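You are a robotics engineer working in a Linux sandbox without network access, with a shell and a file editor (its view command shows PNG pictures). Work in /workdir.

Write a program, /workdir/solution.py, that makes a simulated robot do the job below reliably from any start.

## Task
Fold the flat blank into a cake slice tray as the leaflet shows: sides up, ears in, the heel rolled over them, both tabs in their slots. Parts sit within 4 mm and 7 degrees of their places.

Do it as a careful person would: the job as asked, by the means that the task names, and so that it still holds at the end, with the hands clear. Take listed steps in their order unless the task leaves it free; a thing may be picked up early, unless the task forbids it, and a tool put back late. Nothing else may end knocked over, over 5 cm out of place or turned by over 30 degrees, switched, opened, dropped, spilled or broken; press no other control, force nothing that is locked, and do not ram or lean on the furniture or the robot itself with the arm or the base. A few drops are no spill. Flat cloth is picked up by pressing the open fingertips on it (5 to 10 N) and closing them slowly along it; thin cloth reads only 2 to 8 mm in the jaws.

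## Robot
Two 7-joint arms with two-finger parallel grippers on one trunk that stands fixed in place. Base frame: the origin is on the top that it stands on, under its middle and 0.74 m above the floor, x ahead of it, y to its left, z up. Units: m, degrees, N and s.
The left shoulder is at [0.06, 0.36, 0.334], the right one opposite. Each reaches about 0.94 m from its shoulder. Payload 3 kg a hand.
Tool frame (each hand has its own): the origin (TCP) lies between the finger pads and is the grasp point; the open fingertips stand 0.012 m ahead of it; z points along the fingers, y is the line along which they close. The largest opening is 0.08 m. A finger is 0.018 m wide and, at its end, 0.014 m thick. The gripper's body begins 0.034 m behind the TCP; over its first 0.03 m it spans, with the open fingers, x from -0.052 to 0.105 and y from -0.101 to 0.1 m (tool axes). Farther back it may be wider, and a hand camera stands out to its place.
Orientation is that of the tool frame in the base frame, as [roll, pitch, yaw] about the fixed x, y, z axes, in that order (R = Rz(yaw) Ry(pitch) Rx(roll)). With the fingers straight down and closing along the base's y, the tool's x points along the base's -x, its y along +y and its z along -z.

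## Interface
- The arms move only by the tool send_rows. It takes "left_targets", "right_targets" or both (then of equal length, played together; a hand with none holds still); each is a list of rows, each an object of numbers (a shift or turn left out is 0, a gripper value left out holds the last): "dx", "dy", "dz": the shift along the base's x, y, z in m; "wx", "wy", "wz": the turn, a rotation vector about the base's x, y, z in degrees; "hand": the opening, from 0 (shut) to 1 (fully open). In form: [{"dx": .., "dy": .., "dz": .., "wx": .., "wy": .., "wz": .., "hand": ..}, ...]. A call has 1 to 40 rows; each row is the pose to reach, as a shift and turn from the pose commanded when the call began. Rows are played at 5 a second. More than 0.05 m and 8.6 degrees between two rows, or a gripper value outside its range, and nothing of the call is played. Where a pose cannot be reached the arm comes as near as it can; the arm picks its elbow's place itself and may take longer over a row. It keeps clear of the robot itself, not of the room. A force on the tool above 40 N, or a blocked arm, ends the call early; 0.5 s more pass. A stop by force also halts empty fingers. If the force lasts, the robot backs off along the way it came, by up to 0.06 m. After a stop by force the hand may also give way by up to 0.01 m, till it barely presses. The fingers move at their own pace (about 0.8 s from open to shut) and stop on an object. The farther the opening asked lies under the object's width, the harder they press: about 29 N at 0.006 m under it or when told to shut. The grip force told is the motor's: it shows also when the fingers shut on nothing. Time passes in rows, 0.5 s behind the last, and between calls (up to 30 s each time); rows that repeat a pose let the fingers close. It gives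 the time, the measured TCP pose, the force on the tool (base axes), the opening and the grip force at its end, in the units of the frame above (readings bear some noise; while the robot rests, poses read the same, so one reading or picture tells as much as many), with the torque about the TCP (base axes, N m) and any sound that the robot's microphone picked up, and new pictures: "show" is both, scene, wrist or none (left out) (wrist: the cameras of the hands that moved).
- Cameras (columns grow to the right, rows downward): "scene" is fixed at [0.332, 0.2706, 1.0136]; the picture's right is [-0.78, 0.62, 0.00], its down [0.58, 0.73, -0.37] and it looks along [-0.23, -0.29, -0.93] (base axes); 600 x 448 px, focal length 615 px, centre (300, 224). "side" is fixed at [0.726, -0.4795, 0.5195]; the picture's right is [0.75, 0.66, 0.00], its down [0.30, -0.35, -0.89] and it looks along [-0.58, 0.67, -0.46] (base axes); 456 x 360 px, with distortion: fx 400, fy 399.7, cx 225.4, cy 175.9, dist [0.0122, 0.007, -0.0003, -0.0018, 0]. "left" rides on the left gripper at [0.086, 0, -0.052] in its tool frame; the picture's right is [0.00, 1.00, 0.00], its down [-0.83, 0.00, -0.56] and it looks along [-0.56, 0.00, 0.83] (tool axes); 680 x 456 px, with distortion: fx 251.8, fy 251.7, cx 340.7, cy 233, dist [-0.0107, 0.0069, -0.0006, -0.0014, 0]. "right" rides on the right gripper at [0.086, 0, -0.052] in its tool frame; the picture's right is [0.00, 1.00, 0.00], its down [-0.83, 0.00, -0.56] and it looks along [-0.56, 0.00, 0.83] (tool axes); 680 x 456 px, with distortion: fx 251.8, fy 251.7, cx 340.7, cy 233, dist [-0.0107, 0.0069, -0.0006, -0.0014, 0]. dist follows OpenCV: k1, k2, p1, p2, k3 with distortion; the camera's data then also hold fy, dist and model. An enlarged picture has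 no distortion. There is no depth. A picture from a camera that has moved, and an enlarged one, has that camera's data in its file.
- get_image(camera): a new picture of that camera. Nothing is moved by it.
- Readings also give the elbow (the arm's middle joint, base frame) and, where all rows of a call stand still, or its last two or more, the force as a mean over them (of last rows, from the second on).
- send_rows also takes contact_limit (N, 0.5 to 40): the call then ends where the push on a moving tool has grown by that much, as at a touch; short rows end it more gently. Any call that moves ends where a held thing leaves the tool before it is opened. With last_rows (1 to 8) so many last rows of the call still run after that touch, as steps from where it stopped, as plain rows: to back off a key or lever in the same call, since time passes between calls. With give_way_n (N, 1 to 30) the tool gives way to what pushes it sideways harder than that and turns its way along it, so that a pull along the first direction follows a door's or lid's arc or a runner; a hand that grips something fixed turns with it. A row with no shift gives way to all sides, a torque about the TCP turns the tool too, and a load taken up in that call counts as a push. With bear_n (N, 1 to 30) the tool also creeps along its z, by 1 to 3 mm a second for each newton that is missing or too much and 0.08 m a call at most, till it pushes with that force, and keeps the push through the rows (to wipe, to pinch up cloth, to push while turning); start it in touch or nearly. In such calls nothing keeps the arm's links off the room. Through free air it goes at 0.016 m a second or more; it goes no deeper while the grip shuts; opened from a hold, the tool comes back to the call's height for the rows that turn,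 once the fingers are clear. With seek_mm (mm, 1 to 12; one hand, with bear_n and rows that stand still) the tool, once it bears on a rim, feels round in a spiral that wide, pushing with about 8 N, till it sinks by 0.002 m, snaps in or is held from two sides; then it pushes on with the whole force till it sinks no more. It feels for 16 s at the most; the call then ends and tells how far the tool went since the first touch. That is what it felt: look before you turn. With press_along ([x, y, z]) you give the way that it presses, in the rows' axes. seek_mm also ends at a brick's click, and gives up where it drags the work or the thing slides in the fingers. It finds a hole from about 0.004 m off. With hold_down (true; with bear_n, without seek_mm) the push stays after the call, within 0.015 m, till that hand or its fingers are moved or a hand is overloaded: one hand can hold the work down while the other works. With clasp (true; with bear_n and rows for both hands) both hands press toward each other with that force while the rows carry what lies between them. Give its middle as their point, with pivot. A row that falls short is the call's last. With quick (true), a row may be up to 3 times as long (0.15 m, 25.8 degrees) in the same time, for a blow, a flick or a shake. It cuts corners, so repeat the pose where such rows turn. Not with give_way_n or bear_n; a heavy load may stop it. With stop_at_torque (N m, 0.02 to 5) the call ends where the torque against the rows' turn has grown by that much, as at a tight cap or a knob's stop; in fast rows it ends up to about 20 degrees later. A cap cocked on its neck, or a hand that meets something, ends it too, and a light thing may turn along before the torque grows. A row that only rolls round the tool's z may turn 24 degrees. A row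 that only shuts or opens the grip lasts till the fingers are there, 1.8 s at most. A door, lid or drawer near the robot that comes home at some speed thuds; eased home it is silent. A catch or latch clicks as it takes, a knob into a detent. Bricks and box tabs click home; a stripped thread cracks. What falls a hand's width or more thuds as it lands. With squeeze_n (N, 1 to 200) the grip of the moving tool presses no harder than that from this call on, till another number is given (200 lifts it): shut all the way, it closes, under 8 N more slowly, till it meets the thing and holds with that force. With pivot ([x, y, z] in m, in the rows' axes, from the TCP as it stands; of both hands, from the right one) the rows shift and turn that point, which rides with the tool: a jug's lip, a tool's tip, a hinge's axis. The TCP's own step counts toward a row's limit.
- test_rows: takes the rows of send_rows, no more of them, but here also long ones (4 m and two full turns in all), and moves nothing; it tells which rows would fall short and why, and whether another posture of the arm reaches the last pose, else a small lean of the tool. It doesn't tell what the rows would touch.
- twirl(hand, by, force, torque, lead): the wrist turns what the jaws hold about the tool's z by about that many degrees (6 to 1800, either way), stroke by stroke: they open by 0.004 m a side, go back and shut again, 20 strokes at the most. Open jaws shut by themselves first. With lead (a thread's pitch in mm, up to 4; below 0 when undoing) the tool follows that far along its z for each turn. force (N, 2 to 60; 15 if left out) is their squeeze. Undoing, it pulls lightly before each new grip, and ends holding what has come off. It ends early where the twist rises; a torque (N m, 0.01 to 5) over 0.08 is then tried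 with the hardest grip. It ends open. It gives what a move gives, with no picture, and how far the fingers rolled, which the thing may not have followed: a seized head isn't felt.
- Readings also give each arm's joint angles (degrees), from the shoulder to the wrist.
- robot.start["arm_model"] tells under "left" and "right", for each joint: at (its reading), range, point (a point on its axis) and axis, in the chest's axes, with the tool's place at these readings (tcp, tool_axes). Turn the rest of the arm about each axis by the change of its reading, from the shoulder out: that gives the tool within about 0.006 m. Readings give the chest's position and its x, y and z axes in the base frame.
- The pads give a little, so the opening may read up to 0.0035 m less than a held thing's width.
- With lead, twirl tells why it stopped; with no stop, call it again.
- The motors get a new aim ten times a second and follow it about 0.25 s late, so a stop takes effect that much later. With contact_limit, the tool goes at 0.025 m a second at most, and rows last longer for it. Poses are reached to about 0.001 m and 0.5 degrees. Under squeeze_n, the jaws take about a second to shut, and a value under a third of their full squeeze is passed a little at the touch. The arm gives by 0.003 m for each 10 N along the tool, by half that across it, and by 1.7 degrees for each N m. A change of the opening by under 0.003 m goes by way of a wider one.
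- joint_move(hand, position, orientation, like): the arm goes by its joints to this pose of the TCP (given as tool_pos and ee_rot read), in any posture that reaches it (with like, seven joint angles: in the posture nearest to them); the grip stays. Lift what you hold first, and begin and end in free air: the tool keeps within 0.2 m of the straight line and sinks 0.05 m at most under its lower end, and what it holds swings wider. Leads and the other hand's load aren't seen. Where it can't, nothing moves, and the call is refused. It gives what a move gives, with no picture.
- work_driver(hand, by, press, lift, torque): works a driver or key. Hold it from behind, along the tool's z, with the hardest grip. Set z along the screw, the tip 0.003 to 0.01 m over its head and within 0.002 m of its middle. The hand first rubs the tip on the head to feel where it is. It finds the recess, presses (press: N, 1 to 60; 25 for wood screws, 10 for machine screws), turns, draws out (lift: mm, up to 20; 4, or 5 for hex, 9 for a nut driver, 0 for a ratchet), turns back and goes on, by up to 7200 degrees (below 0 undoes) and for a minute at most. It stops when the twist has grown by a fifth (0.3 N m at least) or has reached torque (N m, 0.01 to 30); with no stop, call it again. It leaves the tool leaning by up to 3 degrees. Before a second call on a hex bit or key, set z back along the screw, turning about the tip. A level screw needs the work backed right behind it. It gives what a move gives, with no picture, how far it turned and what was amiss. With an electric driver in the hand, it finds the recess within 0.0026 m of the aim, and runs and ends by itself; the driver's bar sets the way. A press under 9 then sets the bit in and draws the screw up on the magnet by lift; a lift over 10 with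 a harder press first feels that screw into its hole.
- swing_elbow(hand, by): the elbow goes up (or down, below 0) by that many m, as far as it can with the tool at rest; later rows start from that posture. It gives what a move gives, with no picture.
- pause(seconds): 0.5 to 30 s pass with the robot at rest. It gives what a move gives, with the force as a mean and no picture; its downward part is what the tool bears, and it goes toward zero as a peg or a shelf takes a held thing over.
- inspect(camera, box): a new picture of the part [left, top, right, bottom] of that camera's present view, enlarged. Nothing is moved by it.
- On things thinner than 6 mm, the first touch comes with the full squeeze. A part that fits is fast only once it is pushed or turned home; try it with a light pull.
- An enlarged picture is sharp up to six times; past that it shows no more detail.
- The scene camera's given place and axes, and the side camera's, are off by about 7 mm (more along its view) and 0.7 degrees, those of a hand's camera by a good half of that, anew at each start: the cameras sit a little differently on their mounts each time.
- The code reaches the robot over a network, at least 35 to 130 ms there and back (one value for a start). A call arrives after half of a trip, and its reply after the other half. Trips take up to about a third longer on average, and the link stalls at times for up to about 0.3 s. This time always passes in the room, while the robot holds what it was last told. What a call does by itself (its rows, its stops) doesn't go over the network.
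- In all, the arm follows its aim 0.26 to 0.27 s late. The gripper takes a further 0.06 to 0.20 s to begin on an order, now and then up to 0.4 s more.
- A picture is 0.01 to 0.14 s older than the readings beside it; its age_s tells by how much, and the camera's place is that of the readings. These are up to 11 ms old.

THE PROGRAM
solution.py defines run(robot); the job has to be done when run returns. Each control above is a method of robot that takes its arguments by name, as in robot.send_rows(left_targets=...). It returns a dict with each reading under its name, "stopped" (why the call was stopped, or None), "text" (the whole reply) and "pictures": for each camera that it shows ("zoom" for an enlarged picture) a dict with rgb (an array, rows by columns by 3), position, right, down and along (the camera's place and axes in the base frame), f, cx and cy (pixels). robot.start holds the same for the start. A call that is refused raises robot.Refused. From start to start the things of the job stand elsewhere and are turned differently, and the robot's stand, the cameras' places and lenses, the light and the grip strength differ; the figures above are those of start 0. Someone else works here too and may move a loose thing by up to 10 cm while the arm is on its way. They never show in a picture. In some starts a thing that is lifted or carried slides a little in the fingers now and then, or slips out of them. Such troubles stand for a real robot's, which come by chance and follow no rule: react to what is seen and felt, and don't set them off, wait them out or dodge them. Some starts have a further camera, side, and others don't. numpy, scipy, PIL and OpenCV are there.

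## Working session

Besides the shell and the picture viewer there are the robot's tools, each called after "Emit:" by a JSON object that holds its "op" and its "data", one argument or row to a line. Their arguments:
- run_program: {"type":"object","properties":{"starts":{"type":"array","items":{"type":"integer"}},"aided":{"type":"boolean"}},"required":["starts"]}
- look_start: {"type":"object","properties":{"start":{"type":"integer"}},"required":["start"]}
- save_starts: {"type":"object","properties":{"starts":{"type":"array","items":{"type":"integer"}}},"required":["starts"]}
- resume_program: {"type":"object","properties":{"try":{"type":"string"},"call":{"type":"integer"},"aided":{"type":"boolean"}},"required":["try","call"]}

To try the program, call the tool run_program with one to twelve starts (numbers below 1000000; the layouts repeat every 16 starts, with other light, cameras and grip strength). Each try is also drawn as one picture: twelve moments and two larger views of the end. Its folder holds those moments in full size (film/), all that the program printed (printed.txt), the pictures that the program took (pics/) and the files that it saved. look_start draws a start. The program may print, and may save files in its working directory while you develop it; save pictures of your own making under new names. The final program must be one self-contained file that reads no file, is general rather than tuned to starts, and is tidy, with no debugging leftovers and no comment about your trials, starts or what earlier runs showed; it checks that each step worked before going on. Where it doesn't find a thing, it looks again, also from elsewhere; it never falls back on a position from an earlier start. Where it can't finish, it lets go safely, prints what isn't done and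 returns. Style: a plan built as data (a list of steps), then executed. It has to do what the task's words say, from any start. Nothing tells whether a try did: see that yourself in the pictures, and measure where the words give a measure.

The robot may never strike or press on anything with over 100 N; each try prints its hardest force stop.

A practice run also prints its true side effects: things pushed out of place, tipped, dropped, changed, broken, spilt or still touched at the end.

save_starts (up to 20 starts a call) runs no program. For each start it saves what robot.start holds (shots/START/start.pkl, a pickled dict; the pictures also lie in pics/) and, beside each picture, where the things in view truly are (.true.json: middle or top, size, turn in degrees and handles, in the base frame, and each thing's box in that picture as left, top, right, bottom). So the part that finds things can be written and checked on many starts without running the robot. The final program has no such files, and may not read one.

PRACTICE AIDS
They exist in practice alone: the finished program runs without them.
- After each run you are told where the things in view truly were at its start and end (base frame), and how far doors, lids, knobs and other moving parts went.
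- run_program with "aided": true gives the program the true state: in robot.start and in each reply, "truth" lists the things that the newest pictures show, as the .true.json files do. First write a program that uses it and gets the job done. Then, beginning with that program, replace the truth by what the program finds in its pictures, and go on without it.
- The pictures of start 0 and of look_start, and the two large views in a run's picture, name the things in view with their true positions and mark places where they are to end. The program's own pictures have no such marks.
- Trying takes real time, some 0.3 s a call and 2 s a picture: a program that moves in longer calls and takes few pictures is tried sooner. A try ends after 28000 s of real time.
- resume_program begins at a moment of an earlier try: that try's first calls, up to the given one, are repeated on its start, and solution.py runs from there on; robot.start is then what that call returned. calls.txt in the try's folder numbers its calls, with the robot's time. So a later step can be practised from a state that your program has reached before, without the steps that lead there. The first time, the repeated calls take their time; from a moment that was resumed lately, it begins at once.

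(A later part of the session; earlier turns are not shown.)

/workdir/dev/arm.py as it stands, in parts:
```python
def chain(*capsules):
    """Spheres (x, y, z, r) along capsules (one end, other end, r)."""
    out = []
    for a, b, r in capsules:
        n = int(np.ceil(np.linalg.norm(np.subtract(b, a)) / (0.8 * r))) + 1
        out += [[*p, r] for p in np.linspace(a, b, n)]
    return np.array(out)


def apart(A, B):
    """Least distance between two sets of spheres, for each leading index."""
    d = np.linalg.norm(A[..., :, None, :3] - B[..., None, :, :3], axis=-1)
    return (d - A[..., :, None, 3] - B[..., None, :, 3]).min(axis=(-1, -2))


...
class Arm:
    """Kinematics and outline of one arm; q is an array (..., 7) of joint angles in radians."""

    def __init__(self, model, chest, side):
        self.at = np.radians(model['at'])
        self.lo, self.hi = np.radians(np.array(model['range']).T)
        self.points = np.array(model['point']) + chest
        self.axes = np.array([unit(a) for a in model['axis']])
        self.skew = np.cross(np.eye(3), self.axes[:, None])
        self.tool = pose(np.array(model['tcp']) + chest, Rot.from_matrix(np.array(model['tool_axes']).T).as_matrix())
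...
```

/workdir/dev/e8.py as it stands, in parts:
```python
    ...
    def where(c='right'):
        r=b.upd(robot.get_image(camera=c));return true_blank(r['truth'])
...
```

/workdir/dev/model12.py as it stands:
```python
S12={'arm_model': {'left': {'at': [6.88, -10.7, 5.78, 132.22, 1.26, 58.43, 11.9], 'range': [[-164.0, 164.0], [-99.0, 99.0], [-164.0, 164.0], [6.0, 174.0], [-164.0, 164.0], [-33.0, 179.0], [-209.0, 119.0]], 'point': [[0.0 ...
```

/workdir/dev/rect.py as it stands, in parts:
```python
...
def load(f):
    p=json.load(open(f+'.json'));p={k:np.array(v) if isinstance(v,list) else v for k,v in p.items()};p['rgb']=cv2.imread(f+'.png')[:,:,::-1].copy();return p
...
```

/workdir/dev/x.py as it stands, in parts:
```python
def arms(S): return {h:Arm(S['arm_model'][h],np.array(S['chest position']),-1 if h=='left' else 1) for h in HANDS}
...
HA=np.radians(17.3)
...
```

View /workdir/view/a.png

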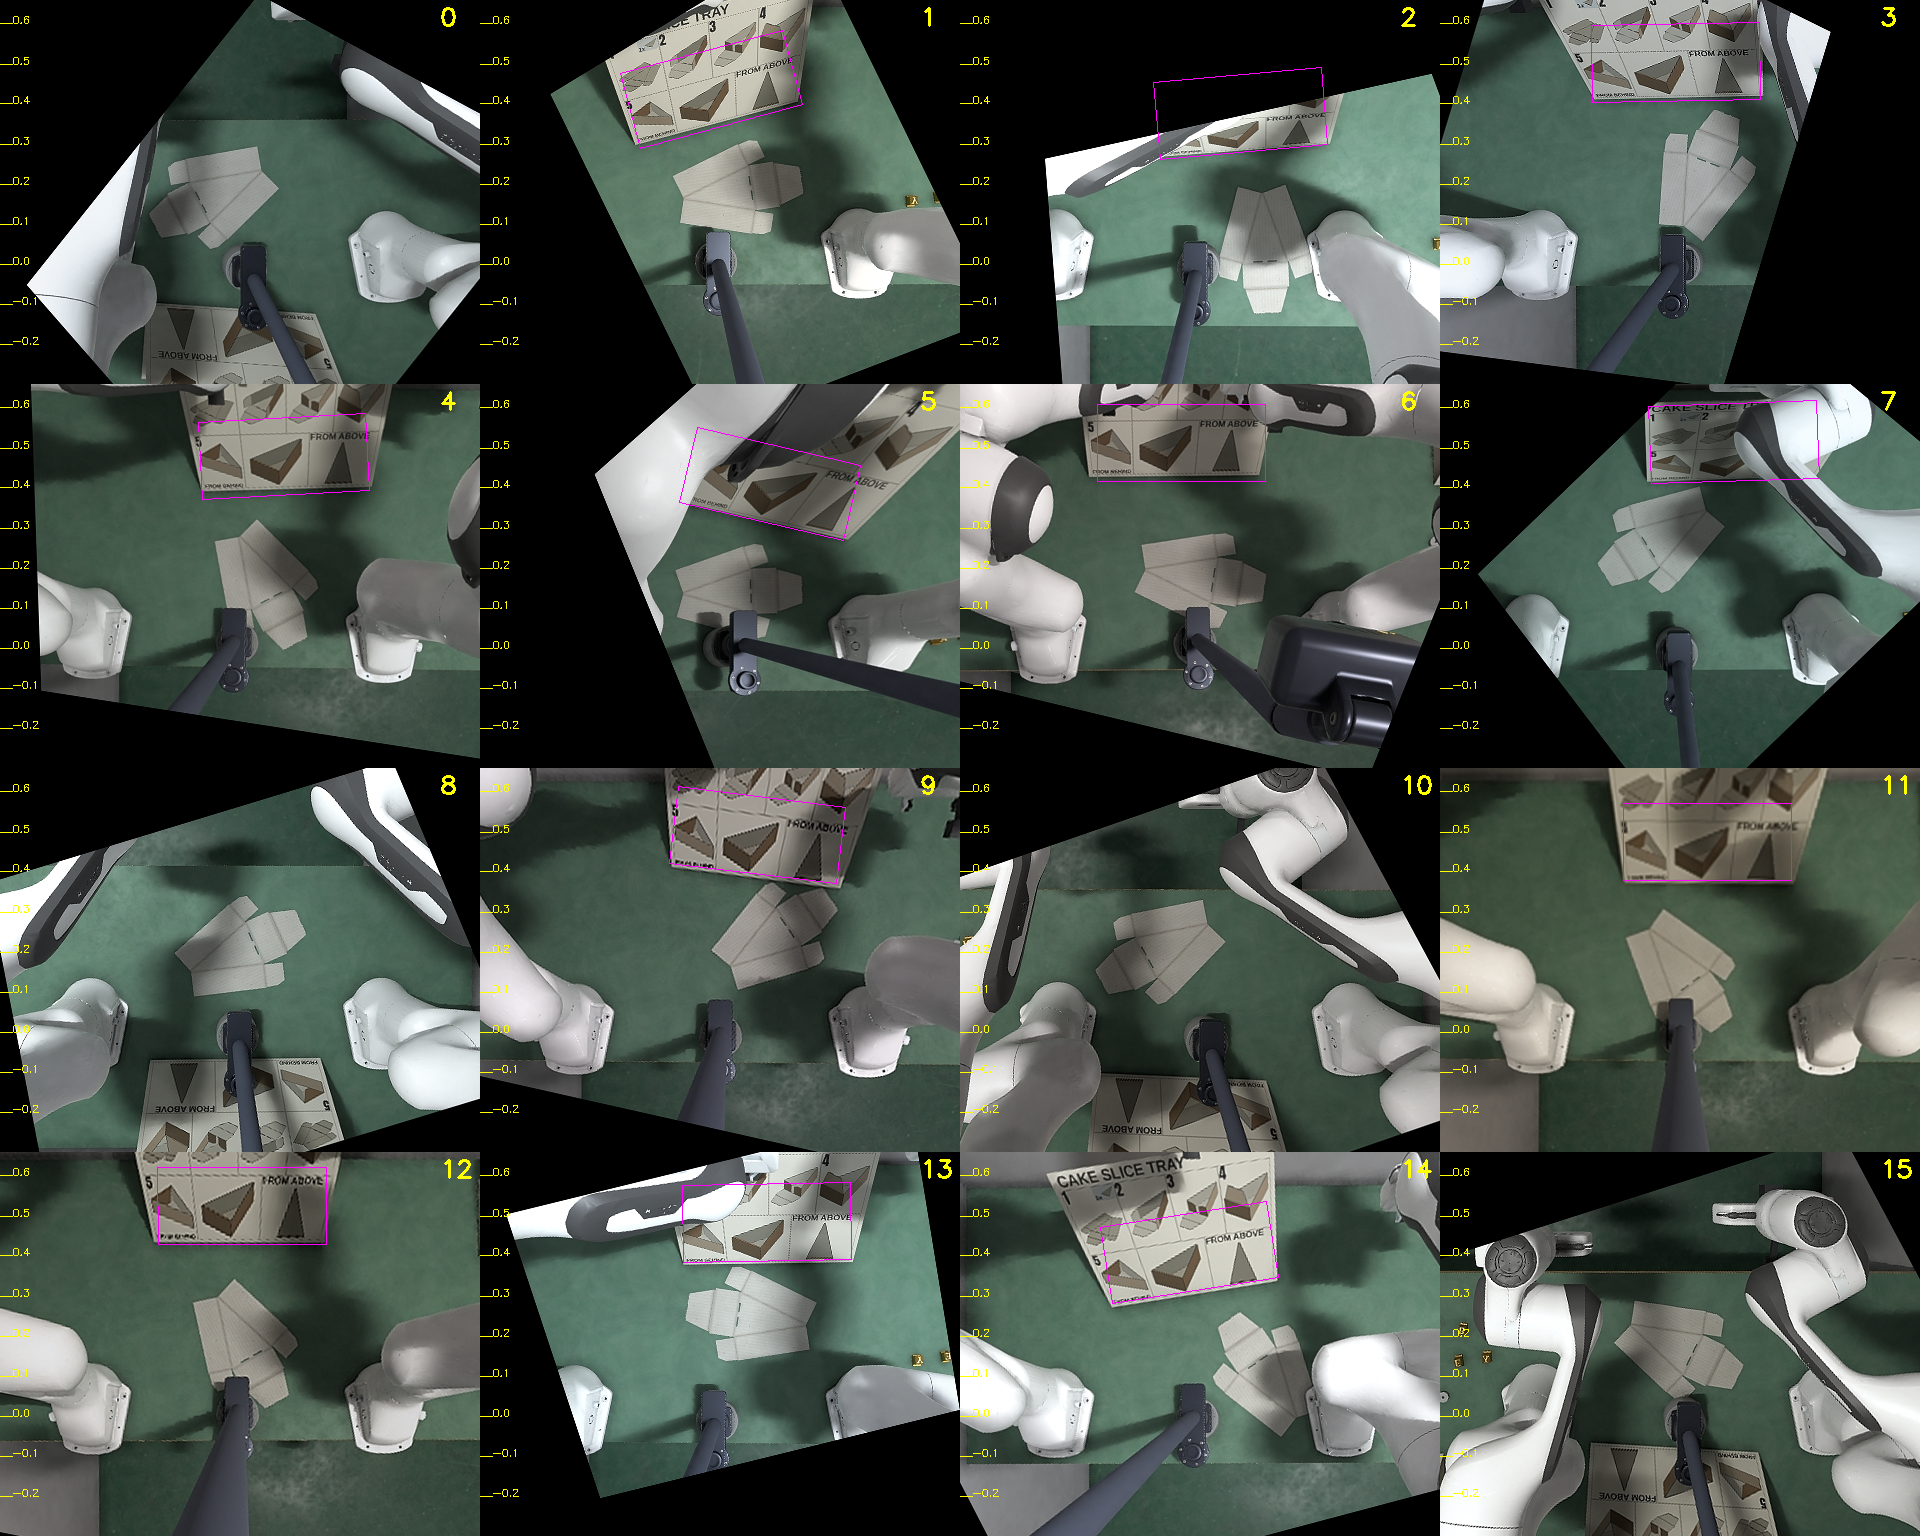

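```bash
mkdir -p /workdir/src && cd /workdir && cat > src/a_geometry.py <<'E'
"""Folds the flat blank into a cake slice tray.

One hand holds the card down while the other lifts and creases each side. Then the tip hand pinches both
sides upright, and the heel hand turns the ears in, rolls the heel over them and presses the tabs home.
The blank's frame: origin in the middle of the heel crease, u toward the tip, v to the left, z up.
"""
import itertools

import cv2
import numpy as np
from scipy.optimize import least_squares
from scipy.spatial.transform import Rotation

HANDS = ('left', 'right')
OTHER = {'left': 'right', 'right': 'left'}
X, Y, Z = np.eye(3)


class Trouble(Exception):
    """A step did not come out as it should."""


# ---------------------------------------------------------------- poses

def unit(v):
    return np.asarray(v, float) / np.linalg.norm(v)


def rot(axis, degrees):
    return Rotation.from_rotvec(unit(axis) * np.radians(degrees)).as_matrix()


def pose(p, R=np.eye(3)):
    T = np.eye(4)
    T[:3, :3], T[:3, 3] = R, p
    return T


def flat(x, y, yaw):
    return pose([x, y, 0], rot(Z, yaw))


def yaw_of(T):
    return np.degrees(np.arctan2(T[..., 1, 0], T[..., 0, 0]))


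def about(point, axis, degrees):
    R = rot(axis, degrees)
    return pose(point - R @ point, R)


def shifted(T, d):
    return pose(d) @ T


def moved(T, points):
    """Points (n, 3) carried by one pose or by each of many."""
    return points @ np.swapaxes(T[..., :3, :3], -1, -2) + T[..., None, :3, 3]


def turn_between(A, B):
    return Rotation.from_matrix(B[:3, :3] @ A[:3, :3].T).as_rotvec()


def distance(A, B):
    return np.linalg.norm(A[:3, 3] - B[:3, 3]), np.degrees(np.linalg.norm(turn_between(A, B)))


def dense(poses, step=.03, turn=8):
    """The straight way through the poses, in steps of at most that length and turn."""
    way = [poses[0]]
    for A, B in zip(poses, poses[1:]):
        d, a = distance(A, B)
        n = max(1, int(np.ceil(max(d / step, a / turn) - 1e-9)))
        way += [pose(A[:3, 3] + (B - A)[:3, 3] * i / n, Rotation.from_rotvec(turn_between(A, B) * i / n).as_matrix() @ A[:3, :3])
                for i in range(1, n + 1)]
    return way

E
cat > src/b_arm.py <<'E'

# ---------------------------------------------------------------- the arms and the room

def chain(*capsules):
    """Spheres (x, y, z, r) along capsules (one end, other end, r)."""
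    spheres = []
    for a, b, r in capsules:
        n = int(np.ceil(np.linalg.norm(np.subtract(b, a)) / r)) + 1
        spheres += [[*p, r] for p in np.linspace(a, b, n)]
    return np.array(spheres)


def placed(T, spheres):
    P = moved(T, spheres[:, :3])
    return np.concatenate([P, np.broadcast_to(spheres[:, 3:], P.shape[:-1] + (1,))], axis=-1)


def apart(A, B):
    """Least distance between two sets of spheres, for each leading index."""
    a, b = A[..., :3], B[..., :3]
    square = (a * a).sum(-1)[..., :, None] + (b * b).sum(-1)[..., None, :] - 2 * a @ np.swapaxes(b, -1, -2)
    return (np.sqrt(np.maximum(square, 0)) - A[..., :, None, 3] - B[..., None, :, 3]).min(axis=(-1, -2))


def off_capsules(spheres, capsules):
    least = np.inf
    for a, b, r in capsules:
        d, e = spheres[..., :3] - a, np.subtract(b, a)
        d = d - np.clip(d @ e / (e @ e), 0, 1)[..., None] * e
        least = np.minimum(least, (np.sqrt((d * d).sum(-1)) - spheres[..., 3]).min(-1) - r)
    return least


HAND = chain(((0, 0, -.15), (0, 0, -.135), .045), ((0, -.07, -.128), (0, .07, -.128), .025),
             ((0, -.082, -.056), (0, .082, -.056), .023), ((0, -.08, -.09), (0, .08, -.09), .025),
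             ((-.036, 0, -.06), (-.036, 0, -.072), .02), ((.045, 0, -.088), (.06, 0, -.082), .015),
             ((.089, 0, -.069), (.089, 0, -.069), .02), ((0, -.045, -.005), (0, .045, -.005), .016))
POLE = (((0, 0, .01), (0, 0, .04), .05), ((-.07, 0, .1), (.05, 0, .1), .03),
        ((0, 0, .1), (-.18, 0, .85), .022), ((-.12, 0, .88), (-.08, 0, .88), .06))


class Arm:
    """Kinematics and outline of one arm; q is an array (..., 7) of joint angles in radians."""

    def __init__(self, model, chest, hand):
        self.at = np.radians(model['at'])
        self.lo, self.hi = np.radians(np.array(model['range']).T)
        self.points = np.array(model['point']) + chest
        self.axes = np.array([unit(a) for a in model['axis']])
        self.skew = np.cross(np.eye(3), self.axes[:, None])
        self.tool = pose(np.array(model['tcp']) + chest, Rotation.from_matrix(np.array(model['tool_axes']).T).as_matrix())
        s, (x, y, _) = -1 if hand == 'left' else 1, self.points[0]
        upright = {1: chain(((0, -.065, 0), (0, .065, 0), .06), ((0, 0, .06), (0, 0, .22), .06)),
                   2: chain(((.04, .015 * s, .27), (.0825, .03 * s, .316), .06)),
                   3: chain(((.0825, -.06, .316), (.0825, .06, .316), .055), ((.055, -.02 * s, .35), (0, 0, .42), .056)),
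                   4: chain(((0, .01 * s, .48), (0, .01 * s, .48), .056), ((0, .04 * s, .52), (0, .08 * s, .59), .038),
                            ((0, .085 * s, .62), (0, .08 * s, .7), .046)),
                   5: chain(((0, .04 * s, .7), (0, 0, .7), .05), ((-.044, 0, .7), (-.044, 0, .7), .048),
                            ((-.088, 0, .675), (-.088, 0, .76), .046))}
        zero = self.links(np.zeros(7))
        self.parts = {k: placed(np.linalg.inv(zero[k]) @ pose(self.points[0]), S) for k, S in upright.items()}
        self.parts[6] = placed(self.tool, HAND)
        self.upper = len(self.parts[1]) + len(self.parts[2]) + len(self.parts[3])
        self.stand = (((x - .09, y, -.04), (x - .04, y, -.04), .11), ((x - .04, y, .05), (x, y, .05), .075),
                      ((x, y, .08), (x, y, .3), .068))
        self.inward = unit([.5, s, 0])
        self.library = self.gather()

    def links(self, q):
        d = (q - self.at)[..., None, None]
        R = np.eye(3) + np.sin(d) * self.skew + (1 - np.cos(d)) * (self.skew @ self.skew)
        E = np.zeros(q.shape + (4, 4))
        E[..., :3, :3], E[..., 3, 3] = R, 1
        E[..., :3, 3] = self.points - (R @ self.points[..., None])[..., 0]
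        for i in range(1, 7):
            E[..., i, :, :] = E[..., i - 1, :, :] @ E[..., i, :, :]
        return E

    def place(self, q):
        return self.links(q)[..., 6, :, :] @ self.tool

    def spheres(self, q):
        E = self.links(q)
        return np.concatenate([placed(E[..., k, :, :], S) for k, S in self.parts.items()], axis=-2)

    def margin(self, q):
        return np.degrees(np.minimum(q - self.lo, self.hi - q).min(axis=-1))

    def solve(self, q, T, rounds=6):
        """The least joint motion from each q (n, 7) to its pose T, as the rows move the arm, and whether it gets there."""
        q, T = q.copy(), np.broadcast_to(T, (len(q), 4, 4))
        busy = np.arange(len(q))
        for i in range(rounds + 1):
            if not len(busy):
                break
            E = self.links(q[busy])
            C = E[:, 6] @ self.tool
            turn = Rotation.from_matrix(T[busy, :3, :3] @ C[:, :3, :3].transpose(0, 2, 1)).as_rotvec()
            e = np.c_[T[busy, :3, 3] - C[:, :3, 3], turn]
            off = np.linalg.norm(e, axis=1) > 5e-4
            busy, E, C, e = busy[off], E[off], C[off], e[off]
            if i < rounds:
                a = (E[..., :3, :3] @ self.axes[..., None])[..., 0]
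                p = (E[..., :3, :3] @ self.points[..., None])[..., 0] + E[..., :3, 3]
                J = np.concatenate([np.cross(a, C[:, None, :3, 3] - p), a], axis=2)
                d = (J @ np.linalg.solve(J.transpose(0, 2, 1) @ J + 1e-5 * np.eye(6), e[..., None]))[..., 0]
                d *= np.minimum(1, .4 / (np.abs(d).max(axis=1, keepdims=True) + 1e-9))
                q[busy] = np.clip(q[busy] + d, self.lo, self.hi)
        return q, ~np.isin(np.arange(len(q)), busy)

    def gather(self):
        """Clearly different postures with the fingers down near the table, for each distance from the shoulder."""
        library, random = {}, np.random.default_rng(0)
        for d in (.17, .2, .23, .26, .29, .33, .4, .48, .58):
            T = pose(self.points[0] * [1, 1, 0] + self.inward * d + .03 * Z, rot(X, 180))
            seeds = self.lo + (self.hi - self.lo) * random.uniform(.05, .95, (500, 7))
            q, there = self.solve(np.r_[seeds, seeds], np.repeat([T, T @ flat(0, 0, 180)], len(seeds), axis=0), 30)
            q, found = q[there], []
            ease = np.minimum(q - self.lo, self.hi - q)[:, 1:6].min(axis=1)
            for p in q[np.argsort(-ease)][:np.sum(ease > .05)]:
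                if all(np.abs(p - other)[1:6].max() > .3 for other in found):
                    found.append(p)
            library[d] = np.array(found).reshape(-1, 7)
        return library

    def postures(self, T):
        """Postures that reach the poses T (n, 4, 4): for each the index of its pose, and the postures."""
        def bearing(T):
            d = T[..., :3, 3] - self.points[0]
            return np.arctan2(d[..., 1], d[..., 0])

        radii = np.array(list(self.library))
        nearest = np.abs(np.linalg.norm((T[:, :3, 3] - self.points[0])[:, :2], axis=1)[:, None] - radii).argmin(axis=1)
        owner = np.concatenate([[i] * len(self.library[radii[k]]) for i, k in enumerate(nearest)]).astype(int)
        q = np.vstack([self.library[radii[k]] for k in nearest])
        q[:, 0] += (bearing(T[owner]) - bearing(self.place(q))) * self.axes[0, 2]
        q[:, 6] -= np.radians(yaw_of(T[owner]) - yaw_of(self.place(q))) * np.sign(self.axes[6] @ self.tool[:3, 2])
        q[:, [0, 6]] = (q[:, [0, 6]] + np.pi) % (2 * np.pi) - np.pi
        within = self.margin(q) > -5
        q, there = self.solve(q[within], T[owner[within]])
        return owner[within][there], q[there]


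class Room:
    """What the arms and the card have to keep clear of."""

    LEAFLET = (.21, .193, .265, np.radians(30))     # half width, depth, height, lean

    def __init__(self, arms, leaflet, table):
        """leaflet: pose of the middle of its front edge, x pointing behind it; table: its least and greatest x."""
        self.arms, self.leaflet, self.table = arms, leaflet, table
        start = np.vstack([arm.spheres(arm.at) for arm in arms.values()])
        self.low = np.minimum([-.2, -.57], (start[:, :2] - start[:, 3:]).min(axis=0) - .01)
        self.high = np.maximum([.55, .57], (start[:, :2] + start[:, 3:]).max(axis=0) + .01)

    def off_leaflet(self, S):
        half, depth, height, lean = self.LEAFLET
        P = (S[..., :3] - self.leaflet[:3, 3]) @ self.leaflet[:3, :3]
        face = np.maximum(P @ [-np.cos(lean), 0, np.sin(lean)], np.maximum(P[..., 2] - height, P[..., 0] - depth))
        side = np.abs(P[..., 1]) - half
        return (np.where((face > 0) & (side > 0), np.hypot(face, side), np.maximum(face, side)) - S[..., 3]).min(-1)

    def clear(self, S, hand=None):
        """Least distance to the fixed things from the spheres of that whole arm, or from any other spheres."""
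        walls = (np.minimum(S[..., :2] - self.low, self.high - S[..., :2]).min(-1) - S[..., 3]).min(-1)
        least = np.minimum(np.minimum(walls, self.off_leaflet(S) - .005), off_capsules(S, POLE))
        for name, arm in self.arms.items():
            least = np.minimum(least, off_capsules(S[..., arm.upper:, :] if name == hand else S, arm.stand))
        return least

    def on_table(self, P):
        return np.minimum(P[..., 0] - self.table[0], self.table[1] - P[..., 0]).min(-1)

E
python3 - <<'E'
exec(open('/workdir/src/a_geometry.py').read());exec(open('/workdir/src/b_arm.py').read())
import pickle,time
np.set_printoptions(precision=3,suppress=True,linewidth=200)
for n in range(16):
    S=pickle.load(open(f'/workdir/shots/{n}/start.pkl','rb'))
    if n==0:
        t=time.time();A={h:Arm(S['arm_model'][h],np.array(S['chest position']),h) for h in HANDS};print(time.time()-t)
        print(np.degrees(A['right'].lo),np.degrees(A['right'].hi),len(A['right'].spheres(A['right'].at)))
        for d,q in A['right'].library.items():
            print(d,len(q))
            if d in(.2,.26,.4):print(np.degrees(q).round().astype(int))
    print(n,S['chest position'],np.round(S['arm_model']['left']['point'][0],3),S['left_tool_pos'],S['right_tool_pos'])
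E
```

```text
1.9542577266693115
[-164.  -99. -164.    6. -164.  -33. -209.] [164.  99. 164. 174. 164. 179. 119.] 71
0.17 4
0.2 7
[[  59   16   -7  161 -150   -4 -158]
 [  69   16    8  161  147   -4  109]
 [  49   14   -4  165 -131   -1   -4]
 [  79   14    4  165  130   -1  -47]
 [  24   14   15  169 -117    4  -24]
 [ 107   14  -19  169  116    5 -207]
 [-163  -14 -159  169 -116    5  -27]]
0.23 18
0.26 37
[[  53   21   22  152  138  -11  115]
 [  75   21  -24  153 -132  -11 -175]
 [  48   21   30  156  120  -12  -44]
 [  81   21  -33  158 -113  -12 -196]
 [ -94  -21  142  160 -105  -13 -205]
 [  70   21  -15  150 -151  -11   27]
 [  37   22   42  161  100  -15  -23]
 [-149  -24 -132  162   95  -18  -19]
 [ -66  -16  151  166   90    8   -4]
 [ 119   17  -33  166   91    9   -4]
 [  10   17   32  166  -91    9  -49]
 [-162  -15 -156  166  -90    6  -49]
 [  93   14   -9  166   88    2   -3]
 [ -46  -21  134  166   93   15 -183]
 [ 139   23  -51  166   93   18   -3]
 [ -13   23   51  166  -94   18  -50]
 [ 162  -26 -124  166  -95   22  -51]
 [  74   14    9  166   84   -2   -1]
 [ -22  -38  115  167   98   34 -180]
 [-128  -21 -157  153  135  -11  119]
 [ -33   41   66  167  -99   37  -53]
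 [ 163   45  -67  167  100   41    1]
 [  62   14  -17  167  -80   -4  -54]
 [ 143  -46 -113  167 -100   43  -55]
 [  58   21   12  149  158  -11   91]
 [  -9  -59  111  168  104   56 -176]
 [ -45   61   69  168 -104   58  -58]
 [ 110   32  -59  162  -89  -27  -36]
 [ 132  -70 -111  169 -107   66  -60]
 [  -1  -78  112  169  110   74    9]
 [ -54   82   67  169 -111   78  -64]
 [ 124  -87 -114  170 -113   83  -66]
 [  54   14   26  170   66   -7   13]
 [  15   34   60  162   89  -29  -18]
 [-107  -14  154  170  -65   -7  113]
 [   7  -95  117  171  117   91   16]
 [  74   14  -26  171  -63   -7  111]]
0.29 31
0.33 33
0.4 27
[[ -31  -63  111  146   91   56 -172]
 [ 149   63  -69  146   91   57    8]
 [ 160  -59 -112  146  -89   53  119]
 [ -22   62   69  146  -90   56  -61]
 [ 138   45  -60  146   80   38   10]
 [ -44  -42  122  146   78   36   10]
 [  -9   42   58  146  -78   35  116]
 [ 118   29  -42  148   63   21   18]
 [  13   27   38  149  -60   19  107]
 [  98   22  -25  150   45   13 -150]
 [  32   22   23  151  -42   12  -85]
 [ -66  -27  142  148   60   19   20]
 [ 153  -77 -108  146  -97   69  -62]
 [  83   20  -13  152   28    9 -137]
 [  47   20   11  153  -25    9   82]
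 [  70   19   -4  154   11    8   56]
 [  59   19    3  154   -7    8   68]
 [-164  -26 -144  149  -57   18  105]
 [ -25  -81  107  146   99   73    9]
 [ -29   83   74  146 -100   75  -63]
 [ 157   88  -74  146  102   80   10]
 [  77   36  -19  121 -155  -27 -141]
 [-146  -21 -159  151  -40   11  -87]
 [ 148  -95 -105  146 -105   86  -65]
 [  43   37   29  123  143  -29  -80]
 [ -89  -21  160  151   38   11   35]
 [ -93  -38  148  124 -138  -30   23]]
0.48 19
0.58 18
0 [-0.0001, -0.0, 0.334] [0.06 0.36 0.  ] [0.4851, 0.3474, 0.3069] [0.5264, -0.0487, 0.3338]
1 [-0.0002, 0.0001, 0.334] [0.06 0.36 0.  ] [0.5527, 0.0881, 0.2382] [0.55, -0.3417, 0.3164]
2 [-0.0001, -0.0002, 0.3339] [0.06 0.36 0.  ] [0.4787, -0.0795, 0.3001] [0.4405, -0.5123, 0.341]
3 [0.0, 0.0, 0.3341] [0.06 0.36 0.  ] [0.5391, 0.1517, 0.3324] [0.4421, -0.3433, 0.3145]
4 [0.0002, 0.0002, 0.3342] [0.06 0.36 0.  ] [0.4853, 0.0056, 0.2675] [0.4944, -0.4548, 0.2561]
5 [-0.0001, -0.0002, 0.334] [0.06 0.36 0.  ] [0.5456, 0.1248, 0.2571] [0.4831, -0.2714, 0.3032]
6 [0.0001, -0.0001, 0.334] [0.06 0.36 0.  ] [0.5016, 0.1864, 0.2349] [0.4683, -0.1266, 0.2376]
7 [-0.0, 0.0, 0.3341] [0.06 0.36 0.  ] [0.5923, 0.3388, 0.3057] [0.5921, -0.1368, 0.2743]
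8 [0.0, 0.0001, 0.3339] [0.06 0.36 0.  ] [0.5288, 0.2598, 0.2915] [0.5565, -0.1462, 0.3179]
9 [0.0001, 0.0001, 0.3339] [0.06 0.36 0.  ] [0.5556, -0.0694, 0.3038] [0.4085, -0.3872, 0.2346]
10 [0.0001, 0.0002, 0.3341] [0.06 0.36 0.  ] [0.5163, 0.4297, 0.2871] [0.5377, -0.0037, 0.2414]
11 [-0.0001, -0.0001, 0.3341] [0.06 0.36 0.  ] [0.5912, 0.2882, 0.2434] [0.4532, -0.1733, 0.3367]
12 [0.0003, -0.0, 0.3341] [0.06 0.36 0.  ] [0.529, 0.2529, 0.3221] [0.528, -0.293, 0.3009]
13 [-0.0, 0.0002, 0.334] [0.06 0.36 0.  ] [0.4841, -0.0321, 0.2411] [0.45, -0.42, 0.3421]
14 [-0.0001, -0.0002, 0.3338] [0.06 0.36 0.  ] [0.4836, -0.0404, 0.3053] [0.3458, -0.4495, 0.2754]
15 [0.0, 0.0001, 0.3341] [0.06 0.36 0.  ] [0.4792, 0.3156, 0.3358] [0.5293, -0.1046, 0.3094]
```

```bash
cd /workdir && python3 - <<'E'
s=open('src/b_arm.py').read()
s=s.replace("q, found = q[there], []","q, found = q[there & (q[:, 1] > 0)], []").replace("(500, 7)","(700, 7)")
open('src/b_arm.py','w').write(s)
E
cat > dev/study.py <<'E'
import os
os.environ['OMP_NUM_THREADS']=os.environ['OPENBLAS_NUM_THREADS']='1'
exec(open('/workdir/src/a_geometry.py').read());exec(open('/workdir/src/b_arm.py').read())
import pickle,time,json,sys
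np.set_printoptions(precision=3,suppress=True,linewidth=200)
def start(n): return pickle.load(open(f'/workdir/shots/{n}/start.pkl','rb'))
BEHIND={0:(-.11,-.03,174,.36),8:(-.07,0.01,180,.41),10:(-.10,.05,176,.355),15:(-.065,.04,179,.36)}
REAR={2:-.155,5:-.105,14:-.12,9:-.08}
def truth(n):
    th=json.load(open(f'/workdir/shots/{n}/pics/000_scene.true.json'))['things']
    t=th[0];B=flat(*t['centre'][:2],t['yaw']+90)@pose([-.0875,0,0])
    if n in BEHIND: x,y,a,e=BEHIND[n];return B,flat(x,y,a),(-.3,e)
    t=[t for t in th if t['name']=='leaflet'][0]
    return B,flat(*t['centre'][:2],t['yaw']+90)@pose([-.0965,0,0]),(REAR.get(n,-.055),.55)
def world(n):
    S=start(n);A={h:Arm(S['arm_model'][h],np.array(S['chest position']),h) for h in HANDS};B,L,tb=truth(n)
    return A,Room(A,L,tb),B
TIP=.0122;HA=17.3
def hand(u,v,z,facing,roll=0):
    """facing: bearing of the camera side"""
    R=rot(Z,facing)@rot(X,180+roll);return pose(np.array([u,v,z])-R[:,2]*TIP,R)
def tracks(room,h,G,keys,need=.004,lim=3):
    arm=room.arms[h];T=G[:,None]@np.array(keys)[None]
    ok=np.flatnonzero(room.clear(placed(T,HAND)).min(1)>need)
    if not len(ok): return np.zeros(0,int),np.zeros((0,len(keys),7)),np.zeros(0)
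    own,q=arm.postures(T[ok,0]);own=ok[own];Q=np.zeros((len(q),0,7));score=np.full(len(q),1.)
    for k in range(len(keys)):
        p,there=arm.solve(q,T[own,k]);m=arm.margin(p);good=there&(m>lim)&(np.abs(p-q).max(1)<1.2)
        own,q,Q,score,m=own[good],p[good],Q[good],score[good],m[good]
        c=room.clear(arm.spheres(q),h) if len(q) else np.zeros(0);good=c>need
        score=np.minimum(score,np.minimum(c,m/600))
        own,q,Q,score=own[good],q[good],np.concatenate([Q,q[:,None]],1)[good],score[good]
    return own,Q,score
def best(own,score,n):
    b=np.zeros(n);np.maximum.at(b,own,score);return b
E
cat > dev/st1.py <<'E'
exec(open('/workdir/dev/study.py').read())
TRAY=np.array([[-.124,.036,0],[-.124,-.036,0],[0,.06,0],[0,-.06,0],[.175,0,0],[.09,.03,0],[.09,-.03,0],[-.06,.056,0],[-.06,-.056,0]])
def heel(s):
    f=90*s
    return dict(ears=[hand(*k,f) for k in((-.02,.02,.04),(-.075,.085,.04),(-.02,-.02,.04),(-.075,-.085,.04))],
      flap=[hand(*k,f) for k in((-.07,0,.05),(-.144,0,0))]+[hand(.05,0,.075,f,15*s),hand(.003,0,.028,f)])
G=np.array([flat(x,y,a)@pose([-.03,0,0]) for x in np.arange(.1,.42,.02) for y in np.arange(-.2,.21,.025) for a in np.arange(0,360,10)])
for n in map(int,sys.argv[1:]):
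    A,room,B=world(n);t=time.time()
    S=placed(G,np.c_[TRAY,np.zeros(len(TRAY))]);g=G[(room.clear(S)>.005)&(room.on_table(S[:,2:7])>.01)]
    for H in HANDS:
        T=OTHER[H];gg=g[(np.sin(np.radians(yaw_of(g)))*(1 if H=='right' else -1))>-.3]
        o,Q,sc=tracks(room,T,gg,[hand(.165,0,.01,0)]);bt=best(o,sc,len(gg));gg=gg[bt>0];bt=bt[bt>0]
        res={}
        for s in(1,-1):
            k=heel(s);k['all']=k['ears']+k['flap']
            for name in('flap','ears','all'):
                o,Q,sc=tracks(room,H,gg,k[name]);res[name]=np.maximum(res.get(name,0),np.minimum(best(o,sc,len(gg)),bt))
        print(n,'H',H,len(gg),end=' | ')
        for name,r in res.items():
            i=r.argmax();print(name,(r>0).sum(),(r>.01).sum(),f'{r[i]*1000:.0f}',gg[i,:2,3],yaw_of(gg[i]).round(),end=' | ')
        print(round(time.time()-t),flush=True)
E
(python3 dev/st1.py 2 5 0 12 > /tmp/a1 2>&1 &  python3 dev/st1.py 14 1 13 11 > /tmp/a2 2>&1; wait); cat /tmp/a1 /tmp/a2
```

```text
2 H left 356 | flap 57 26 18 [ 0.2  -0.07] -90.0 | ears 49 21 21 [0.16 0.08] -90.0 | all 1 0 5 [0.343 0.219] -140.0 | 1
2 H right 393 | flap 105 57 28 [0.192 0.19 ] 20.0 | ears 61 37 33 [0.181 0.152] 50.0 | all 9 1 12 [0.17  0.205] -170.0 | 2
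5 H left 866 | flap 316 189 31 [0.235 0.001] -120.0 | ears 314 163 23 [0.195 0.08 ] -80.0 | all 79 23 16 [ 0.21  -0.022] -110.0 | 4
5 H right 1020 | flap 454 353 46 [0.341 0.177] 50.0 | ears 321 216 42 [0.294 0.16 ] 30.0 | all 153 97 41 [0.292 0.19 ] 20.0 | 8
0 H left 1625 | flap 854 665 38 [ 0.275 -0.095] -80.0 | ears 907 681 38 [ 0.275 -0.095] -80.0 | all 568 425 38 [ 0.275 -0.095] -80.0 | 13
0 H right 1618 | flap 848 653 38 [0.275 0.095] 80.0 | ears 890 656 38 [ 0.33 -0.07] -170.0 | all 560 417 38 [0.275 0.095] 80.0 | 24
12 H left 1891 | flap 884 698 38 [ 0.305 -0.045] -100.0 | ears 922 649 38 [ 0.295 -0.17 ] -80.0 | all 446 301 38 [ 0.295 -0.17 ] -80.0 | 12
12 H right 1883 | flap 882 702 40 [0.345 0.174] 60.0 | ears 915 639 38 [0.295 0.17 ] 80.0 | all 454 308 38 [0.295 0.17 ] 80.0 | 24
14 H left 587 | flap 193 138 37 [ 0.27  -0.172] -70.0 | ears 130 71 34 [ 0.201 -0.177] -50.0 | all 27 15 21 [ 0.245 -0.174] -60.0 | 2
14 H right 499 | flap 152 100 27 [ 0.23  -0.003] 110.0 | ears 103 53 23 [ 0.18 -0.08] 90.0 | all 15 0 10 [ 0.19  -0.003] 110.0 | 4
1 H left 850 | flap 326 243 38 [ 0.295 -0.17 ] -80.0 | ears 241 134 36 [ 0.221 -0.177] -50.0 | all 80 41 32 [ 0.27  -0.172] -70.0 | 3
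1 H right 726 | flap 241 154 31 [ 0.235 -0.001] 120.0 | ears 219 113 28 [0.205 0.174] 60.0 | all 58 19 18 [0.23  0.172] 70.0 | 6
13 H left 1509 | flap 610 456 35 [ 0.285 -0.02 ] -100.0 | ears 569 357 32 [ 0.181 -0.152] -50.0 | all 218 123 30 [ 0.255 -0.12 ] -80.0 | 8
13 H right 1518 | flap 683 538 40 [0.301 0.102] 50.0 | ears 613 441 39 [0.277 0.131] 40.0 | all 332 224 38 [0.301 0.127] 50.0 | 15
11 H left 1289 | flap 548 373 35 [ 0.285 -0.02 ] -100.0 | ears 493 288 32 [ 0.181 -0.152] -50.0 | all 187 94 28 [ 0.255 -0.17 ] -80.0 | 6
11 H right 1284 | flap 562 419 38 [0.321 0.152] 50.0 | ears 504 332 37 [0.297 0.181] 40.0 | all 257 158 37 [0.27  0.172] 70.0 | 13
```

```bash
cd /workdir && cat > dev/st2.py <<'E'
exec(open('/workdir/dev/study.py').read())
def lift(k,r,z,s=.02):
    h=np.radians(HA);n=np.array([np.sin(h),k*np.cos(h),0]);a=np.array([-np.cos(h),k*np.sin(h),0])
    return hand(*(np.array([.175,0,z])+a*s+n*(r+.014)),-k*HA)
def pair(room,hs,QA,QB,sa,sb):
    if not len(QA) or not len(QB): return 0,None
    ia,ib=np.argsort(-sa)[:8],np.argsort(-sb)[:8]
    SA=room.arms[hs[0]].spheres(QA[ia]);SB=room.arms[hs[1]].spheres(QB[ib])
    na=SA.shape[-2]-len(HAND)
    d=np.minimum(apart(SA[:,None,:,None,:na],SB[None,:,None]),apart(SA[:,None,:,None],SB[None,:,None,:,:na])).min((2,3))
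    d=np.minimum(d,np.minimum(sa[ia][:,None],sb[ib][None]));i,j=np.unravel_index(d.argmax(),d.shape)
    return d[i,j],(np.degrees(QA[ia[i],0]).round().astype(int),np.degrees(QB[ib[j],0]).round().astype(int))
if __name__=='__main__':
  for n in map(int,sys.argv[1:]):
    A,room,B=world(n);G=B[None];print(n,B[:2,3],yaw_of(B).round())
    for H in HANDS:
        T=OTHER[H]
        for k in(1,-1):
            _,QT,st=tracks(room,T,G,[lift(k,.07,.08),lift(k,.065,0),lift(k,.034,.043),lift(k,-.02,.044)])
            r=[]
            for f in(90,-90):
                _,QH,sh=tracks(room,H,G,[hand(-.01,-k*.018,0,f)]);r.append((*pair(room,(H,T),QH,QT,sh,st),f,len(QH)))
            b=max(r,key=lambda x:x[0]);print('   H',H,'k',k,'T ok',len(QT),'H ok',[x[3] for x in r],f'{b[0]*1000:.0f}',b[2],b[1])
E
(python3 dev/st2.py 0 1 2 3 4 5 6 7 > /tmp/a1 2>&1 &  python3 dev/st2.py 8 9 10 11 12 13 14 15 > /tmp/a2 2>&1; wait); cat /tmp/a1 /tmp/a2 | sed 's/array//g; s/  */ /g'
```

```text
0 [0.153 0.106] -63.0
 H left k 1 T ok 11 H ok [15, 12] 28 90 (([ 70, 21, -13, 157, -110, -5, 15]), ([-33, 56, 78, 144, -77, 56, 4]))
 H left k -1 T ok 1 H ok [16, 12] 8 90 (([ 67, 23, -14, 152, -134, -7, 36]), ([-44, 49, 88, 169, -82, 49, -13]))
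 H right k 1 T ok 4 H ok [8, 8] -20 90 (([ 63, 29, 13, 139, -26, 15, -106]), ([ -30, 74, 81, 139, -86, 73, -153]))
 H right k -1 T ok 8 H ok [8, 8] -40 90 (([ 110, 34, -26, 133, 43, 21, -160]), ([ -1, 49, 73, 138, -70, 50, -102]))
1 [ 0.184 -0.094] 99.0
 H left k 1 T ok 0 H ok [6, 9] 0 90 None
 H left k -1 T ok 0 H ok [4, 8] 0 90 None
 H right k 1 T ok 0 H ok [12, 12] 0 90 None
 H right k -1 T ok 0 H ok [11, 14] 0 90 None
2 [-0.001 -0.162] 3.0
 H left k 1 T ok 2 H ok [2, 2] -44 -90 (([ 34, 66, 62, 119, -79, 55, -124]), ([ 110, 22, -50, 142, -142, -28, 41]))
 H left k -1 T ok 0 H ok [0, 0] 0 90 None
 H right k 1 T ok 8 H ok [6, 3] 17 90 (([137, 19, -7, 164, 137, 3, 81]), ([ 67, 11, 8, 148, -4, 21, -117]))
 H right k -1 T ok 7 H ok [0, 7] 6 -90 (([147, 20, -16, 164, 115, 6, -76]), ([ 58, 33, 20, 113, -18, 37, -69]))
3 [ 0.251 -0.065] 158.0
 H left k 1 T ok 0 H ok [5, 9] 0 90 None
 H left k -1 T ok 0 H ok [5, 9] 0 90 None
 H right k 1 T ok 0 H ok [11, 8] 0 90 None
 H right k -1 T ok 0 H ok [16, 14] 0 90 None
4 [ 0.11 -0.081] 29.0
 H left k 1 T ok 9 H ok [0, 5] 0 90 None
 H left k -1 T ok 4 H ok [0, 0] 0 90 None
 H right k 1 T ok 7 H ok [0, 12] 19 -90 (([ 35, 21, 22, 162, -100, 8, 37]), ([-45, 41, 85, 162, -75, 42, -59]))
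 H right k -1 T ok 9 H ok [0, 0] 0 90 None
5 [ 0.142 -0.074] 92.0
 H left k 1 T ok 3 H ok [5, 8] -56 -90 (([ -5, 78, 70, 135, -96, 68, -48]), ([ 27, 28, 59, 141, -48, 33, -130]))
 H left k -1 T ok 0 H ok [1, 5] 0 90 None
 H right k 1 T ok 0 H ok [12, 16] 0 90 None
 H right k -1 T ok 0 H ok [6, 11] 0 90 None
6 [ 0.16 -0.053] 81.0
 H left k 1 T ok 6 H ok [7, 9] -45 90 (([126, 36, -40, 140, 64, 25, 20]), ([ 41, 24, 40, 136, -32, 30, -136]))
 H left k -1 T ok 3 H ok [0, 8] 0 90 None
 H right k 1 T ok 1 H ok [14, 17] 6 90 (([ 95, 21, -11, 158, 74, 4, 21]), ([ 123, 9, -51, 157, -159, -19, 115]))
 H right k -1 T ok 5 H ok [0, 13] 8 -90 (([ 91, 29, -27, 144, -127, -16, 24]), ([-53, 16, 89, 165, -50, 22, 2]))
7 [0.247 0.073] -58.0
 H left k 1 T ok 0 H ok [15, 13] 0 90 None
 H left k -1 T ok 6 H ok [15, 13] 10 90 (([ 127, 37, -53, 154, 89, 29, -156]), ([-61, 15, 95, 168, -49, 20, -58]))
 H right k 1 T ok 0 H ok [8, 9] 0 90 None
 H right k -1 T ok 7 H ok [8, 9] -34 -90 (([ 99, 34, -26, 133, 43, 21, 4]), ([ 25, 27, 39, 130, -33, 33, -131]))
8 [ 0.219 -0.047] 114.0
 H left k 1 T ok 3 H ok [5, 9] -34 -90 (([ -5, 55, 60, 137, -83, 45, -37]), ([ 22, 26, 60, 145, -48, 31, -154]))
 H left k -1 T ok 2 H ok [5, 9] -57 90 (([ 75, 26, -3, 144, 7, 10, 89]), ([113, 29, -39, 128, 33, 34, 98]))
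 H right k 1 T ok 2 H ok [16, 14] 7 90 (([-22, 51, 61, 151, -92, 43, 95]), ([-28, 71, 85, 170, -92, 71, 58]))
 H right k -1 T ok 3 H ok [17, 16] -18 90 (([ 74, 31, -17, 136, -149, -17, -175]), ([ -4, 19, 67, 154, 134, -25, -124]))
9 [ 0.278 -0.166] 125.0
 H left k 1 T ok 0 H ok [3, 8] 0 90 None
 H left k -1 T ok 5 H ok [3, 8] -22 90 (([ 87, 40, -16, 117, 23, 27, 88]), ([142, 35, -69, 145, 60, 38, 61]))
 H right k 1 T ok 0 H ok [15, 11] 0 90 None
 H right k -1 T ok 11 H ok [16, 16] 26 90 (([ 45, 23, -21, 156, -109, -8, 100]), ([134, 11, -66, 159, 32, 20, 0]))
10 [0.191 0.145] -61.0
 H left k 1 T ok 9 H ok [11, 9] 27 90 (([ 53, 21, -6, 158, -124, -3, 19]), ([-22, 51, 71, 134, -69, 52, -4]))
 H left k -1 T ok 8 H ok [9, 9] 23 90 (([ 51, 22, -9, 154, -140, -6, 32]), ([-36, 41, 84, 160, -74, 43, -22]))
 H right k 1 T ok 4 H ok [8, 8] -28 -90 (([110, 36, -27, 129, 42, 24, 19]), ([ -39, 74, 82, 141, -86, 72, -159]))
 H right k -1 T ok 8 H ok [8, 8] -41 -90 (([108, 39, -29, 124, 43, 27, 16]), ([ -5, 35, 68, 144, -60, 38, -112]))
11 [ 0.128 -0.027] 38.0
 H left k 1 T ok 9 H ok [0, 9] 0 90 None
 H left k -1 T ok 0 H ok [0, 0] 0 90 None
 H right k 1 T ok 0 H ok [0, 14] 0 90 None
 H right k -1 T ok 0 H ok [0, 0] 0 90 None
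12 [ 0.142 -0.035] 29.0
 H left k 1 T ok 9 H ok [7, 8] -18 90 (([ 65, 25, 9, 148, -24, 9, 36]), ([ -8, 77, 80, 125, -84, 74, -77]))
 H left k -1 T ok 6 H ok [0, 0] 0 90 None
 H right k 1 T ok 1 H ok [11, 15] 11 -90 (([ 4, 33, 49, 157, -90, 25, 20]), ([-60, 23, 92, 168, -61, 26, -77]))
 H right k -1 T ok 9 H ok [0, 0] 0 90 None
13 [ 0.261 -0.042] -98.0
 H left k 1 T ok 4 H ok [13, 13] 5 90 (([-13, 62, 64, 139, -89, 53, -69]), ([ 73, 21, -57, 148, -139, -27, 95]))
 H left k -1 T ok 0 H ok [9, 9] 0 90 None
 H right k 1 T ok 1 H ok [14, 10] -28 -90 (([ 72, 36, -17, 125, -153, -23, -139]), ([ 98, 43, -35, 103, 34, 45, 110]))
 H right k -1 T ok 6 H ok [14, 11] -27 -90 (([124, 42, -53, 146, 81, 32, 8]), ([ 28, 43, 53, 118, -50, 45, -147]))
14 [ 0.149 -0.145] -146.0
 H left k 1 T ok 0 H ok [7, 8] 0 90 None
 H left k -1 T ok 0 H ok [7, 8] 0 90 None
 H right k 1 T ok 0 H ok [17, 18] 0 90 None
 H right k -1 T ok 0 H ok [11, 12] 0 90 None
15 [ 0.153 -0.026] 64.0
 H left k 1 T ok 8 H ok [0, 12] 0 90 None
 H left k -1 T ok 4 H ok [0, 0] 0 90 None
 H right k 1 T ok 0 H ok [0, 16] 0 90 None
 H right k -1 T ok 9 H ok [0, 0] 0 90 None
```

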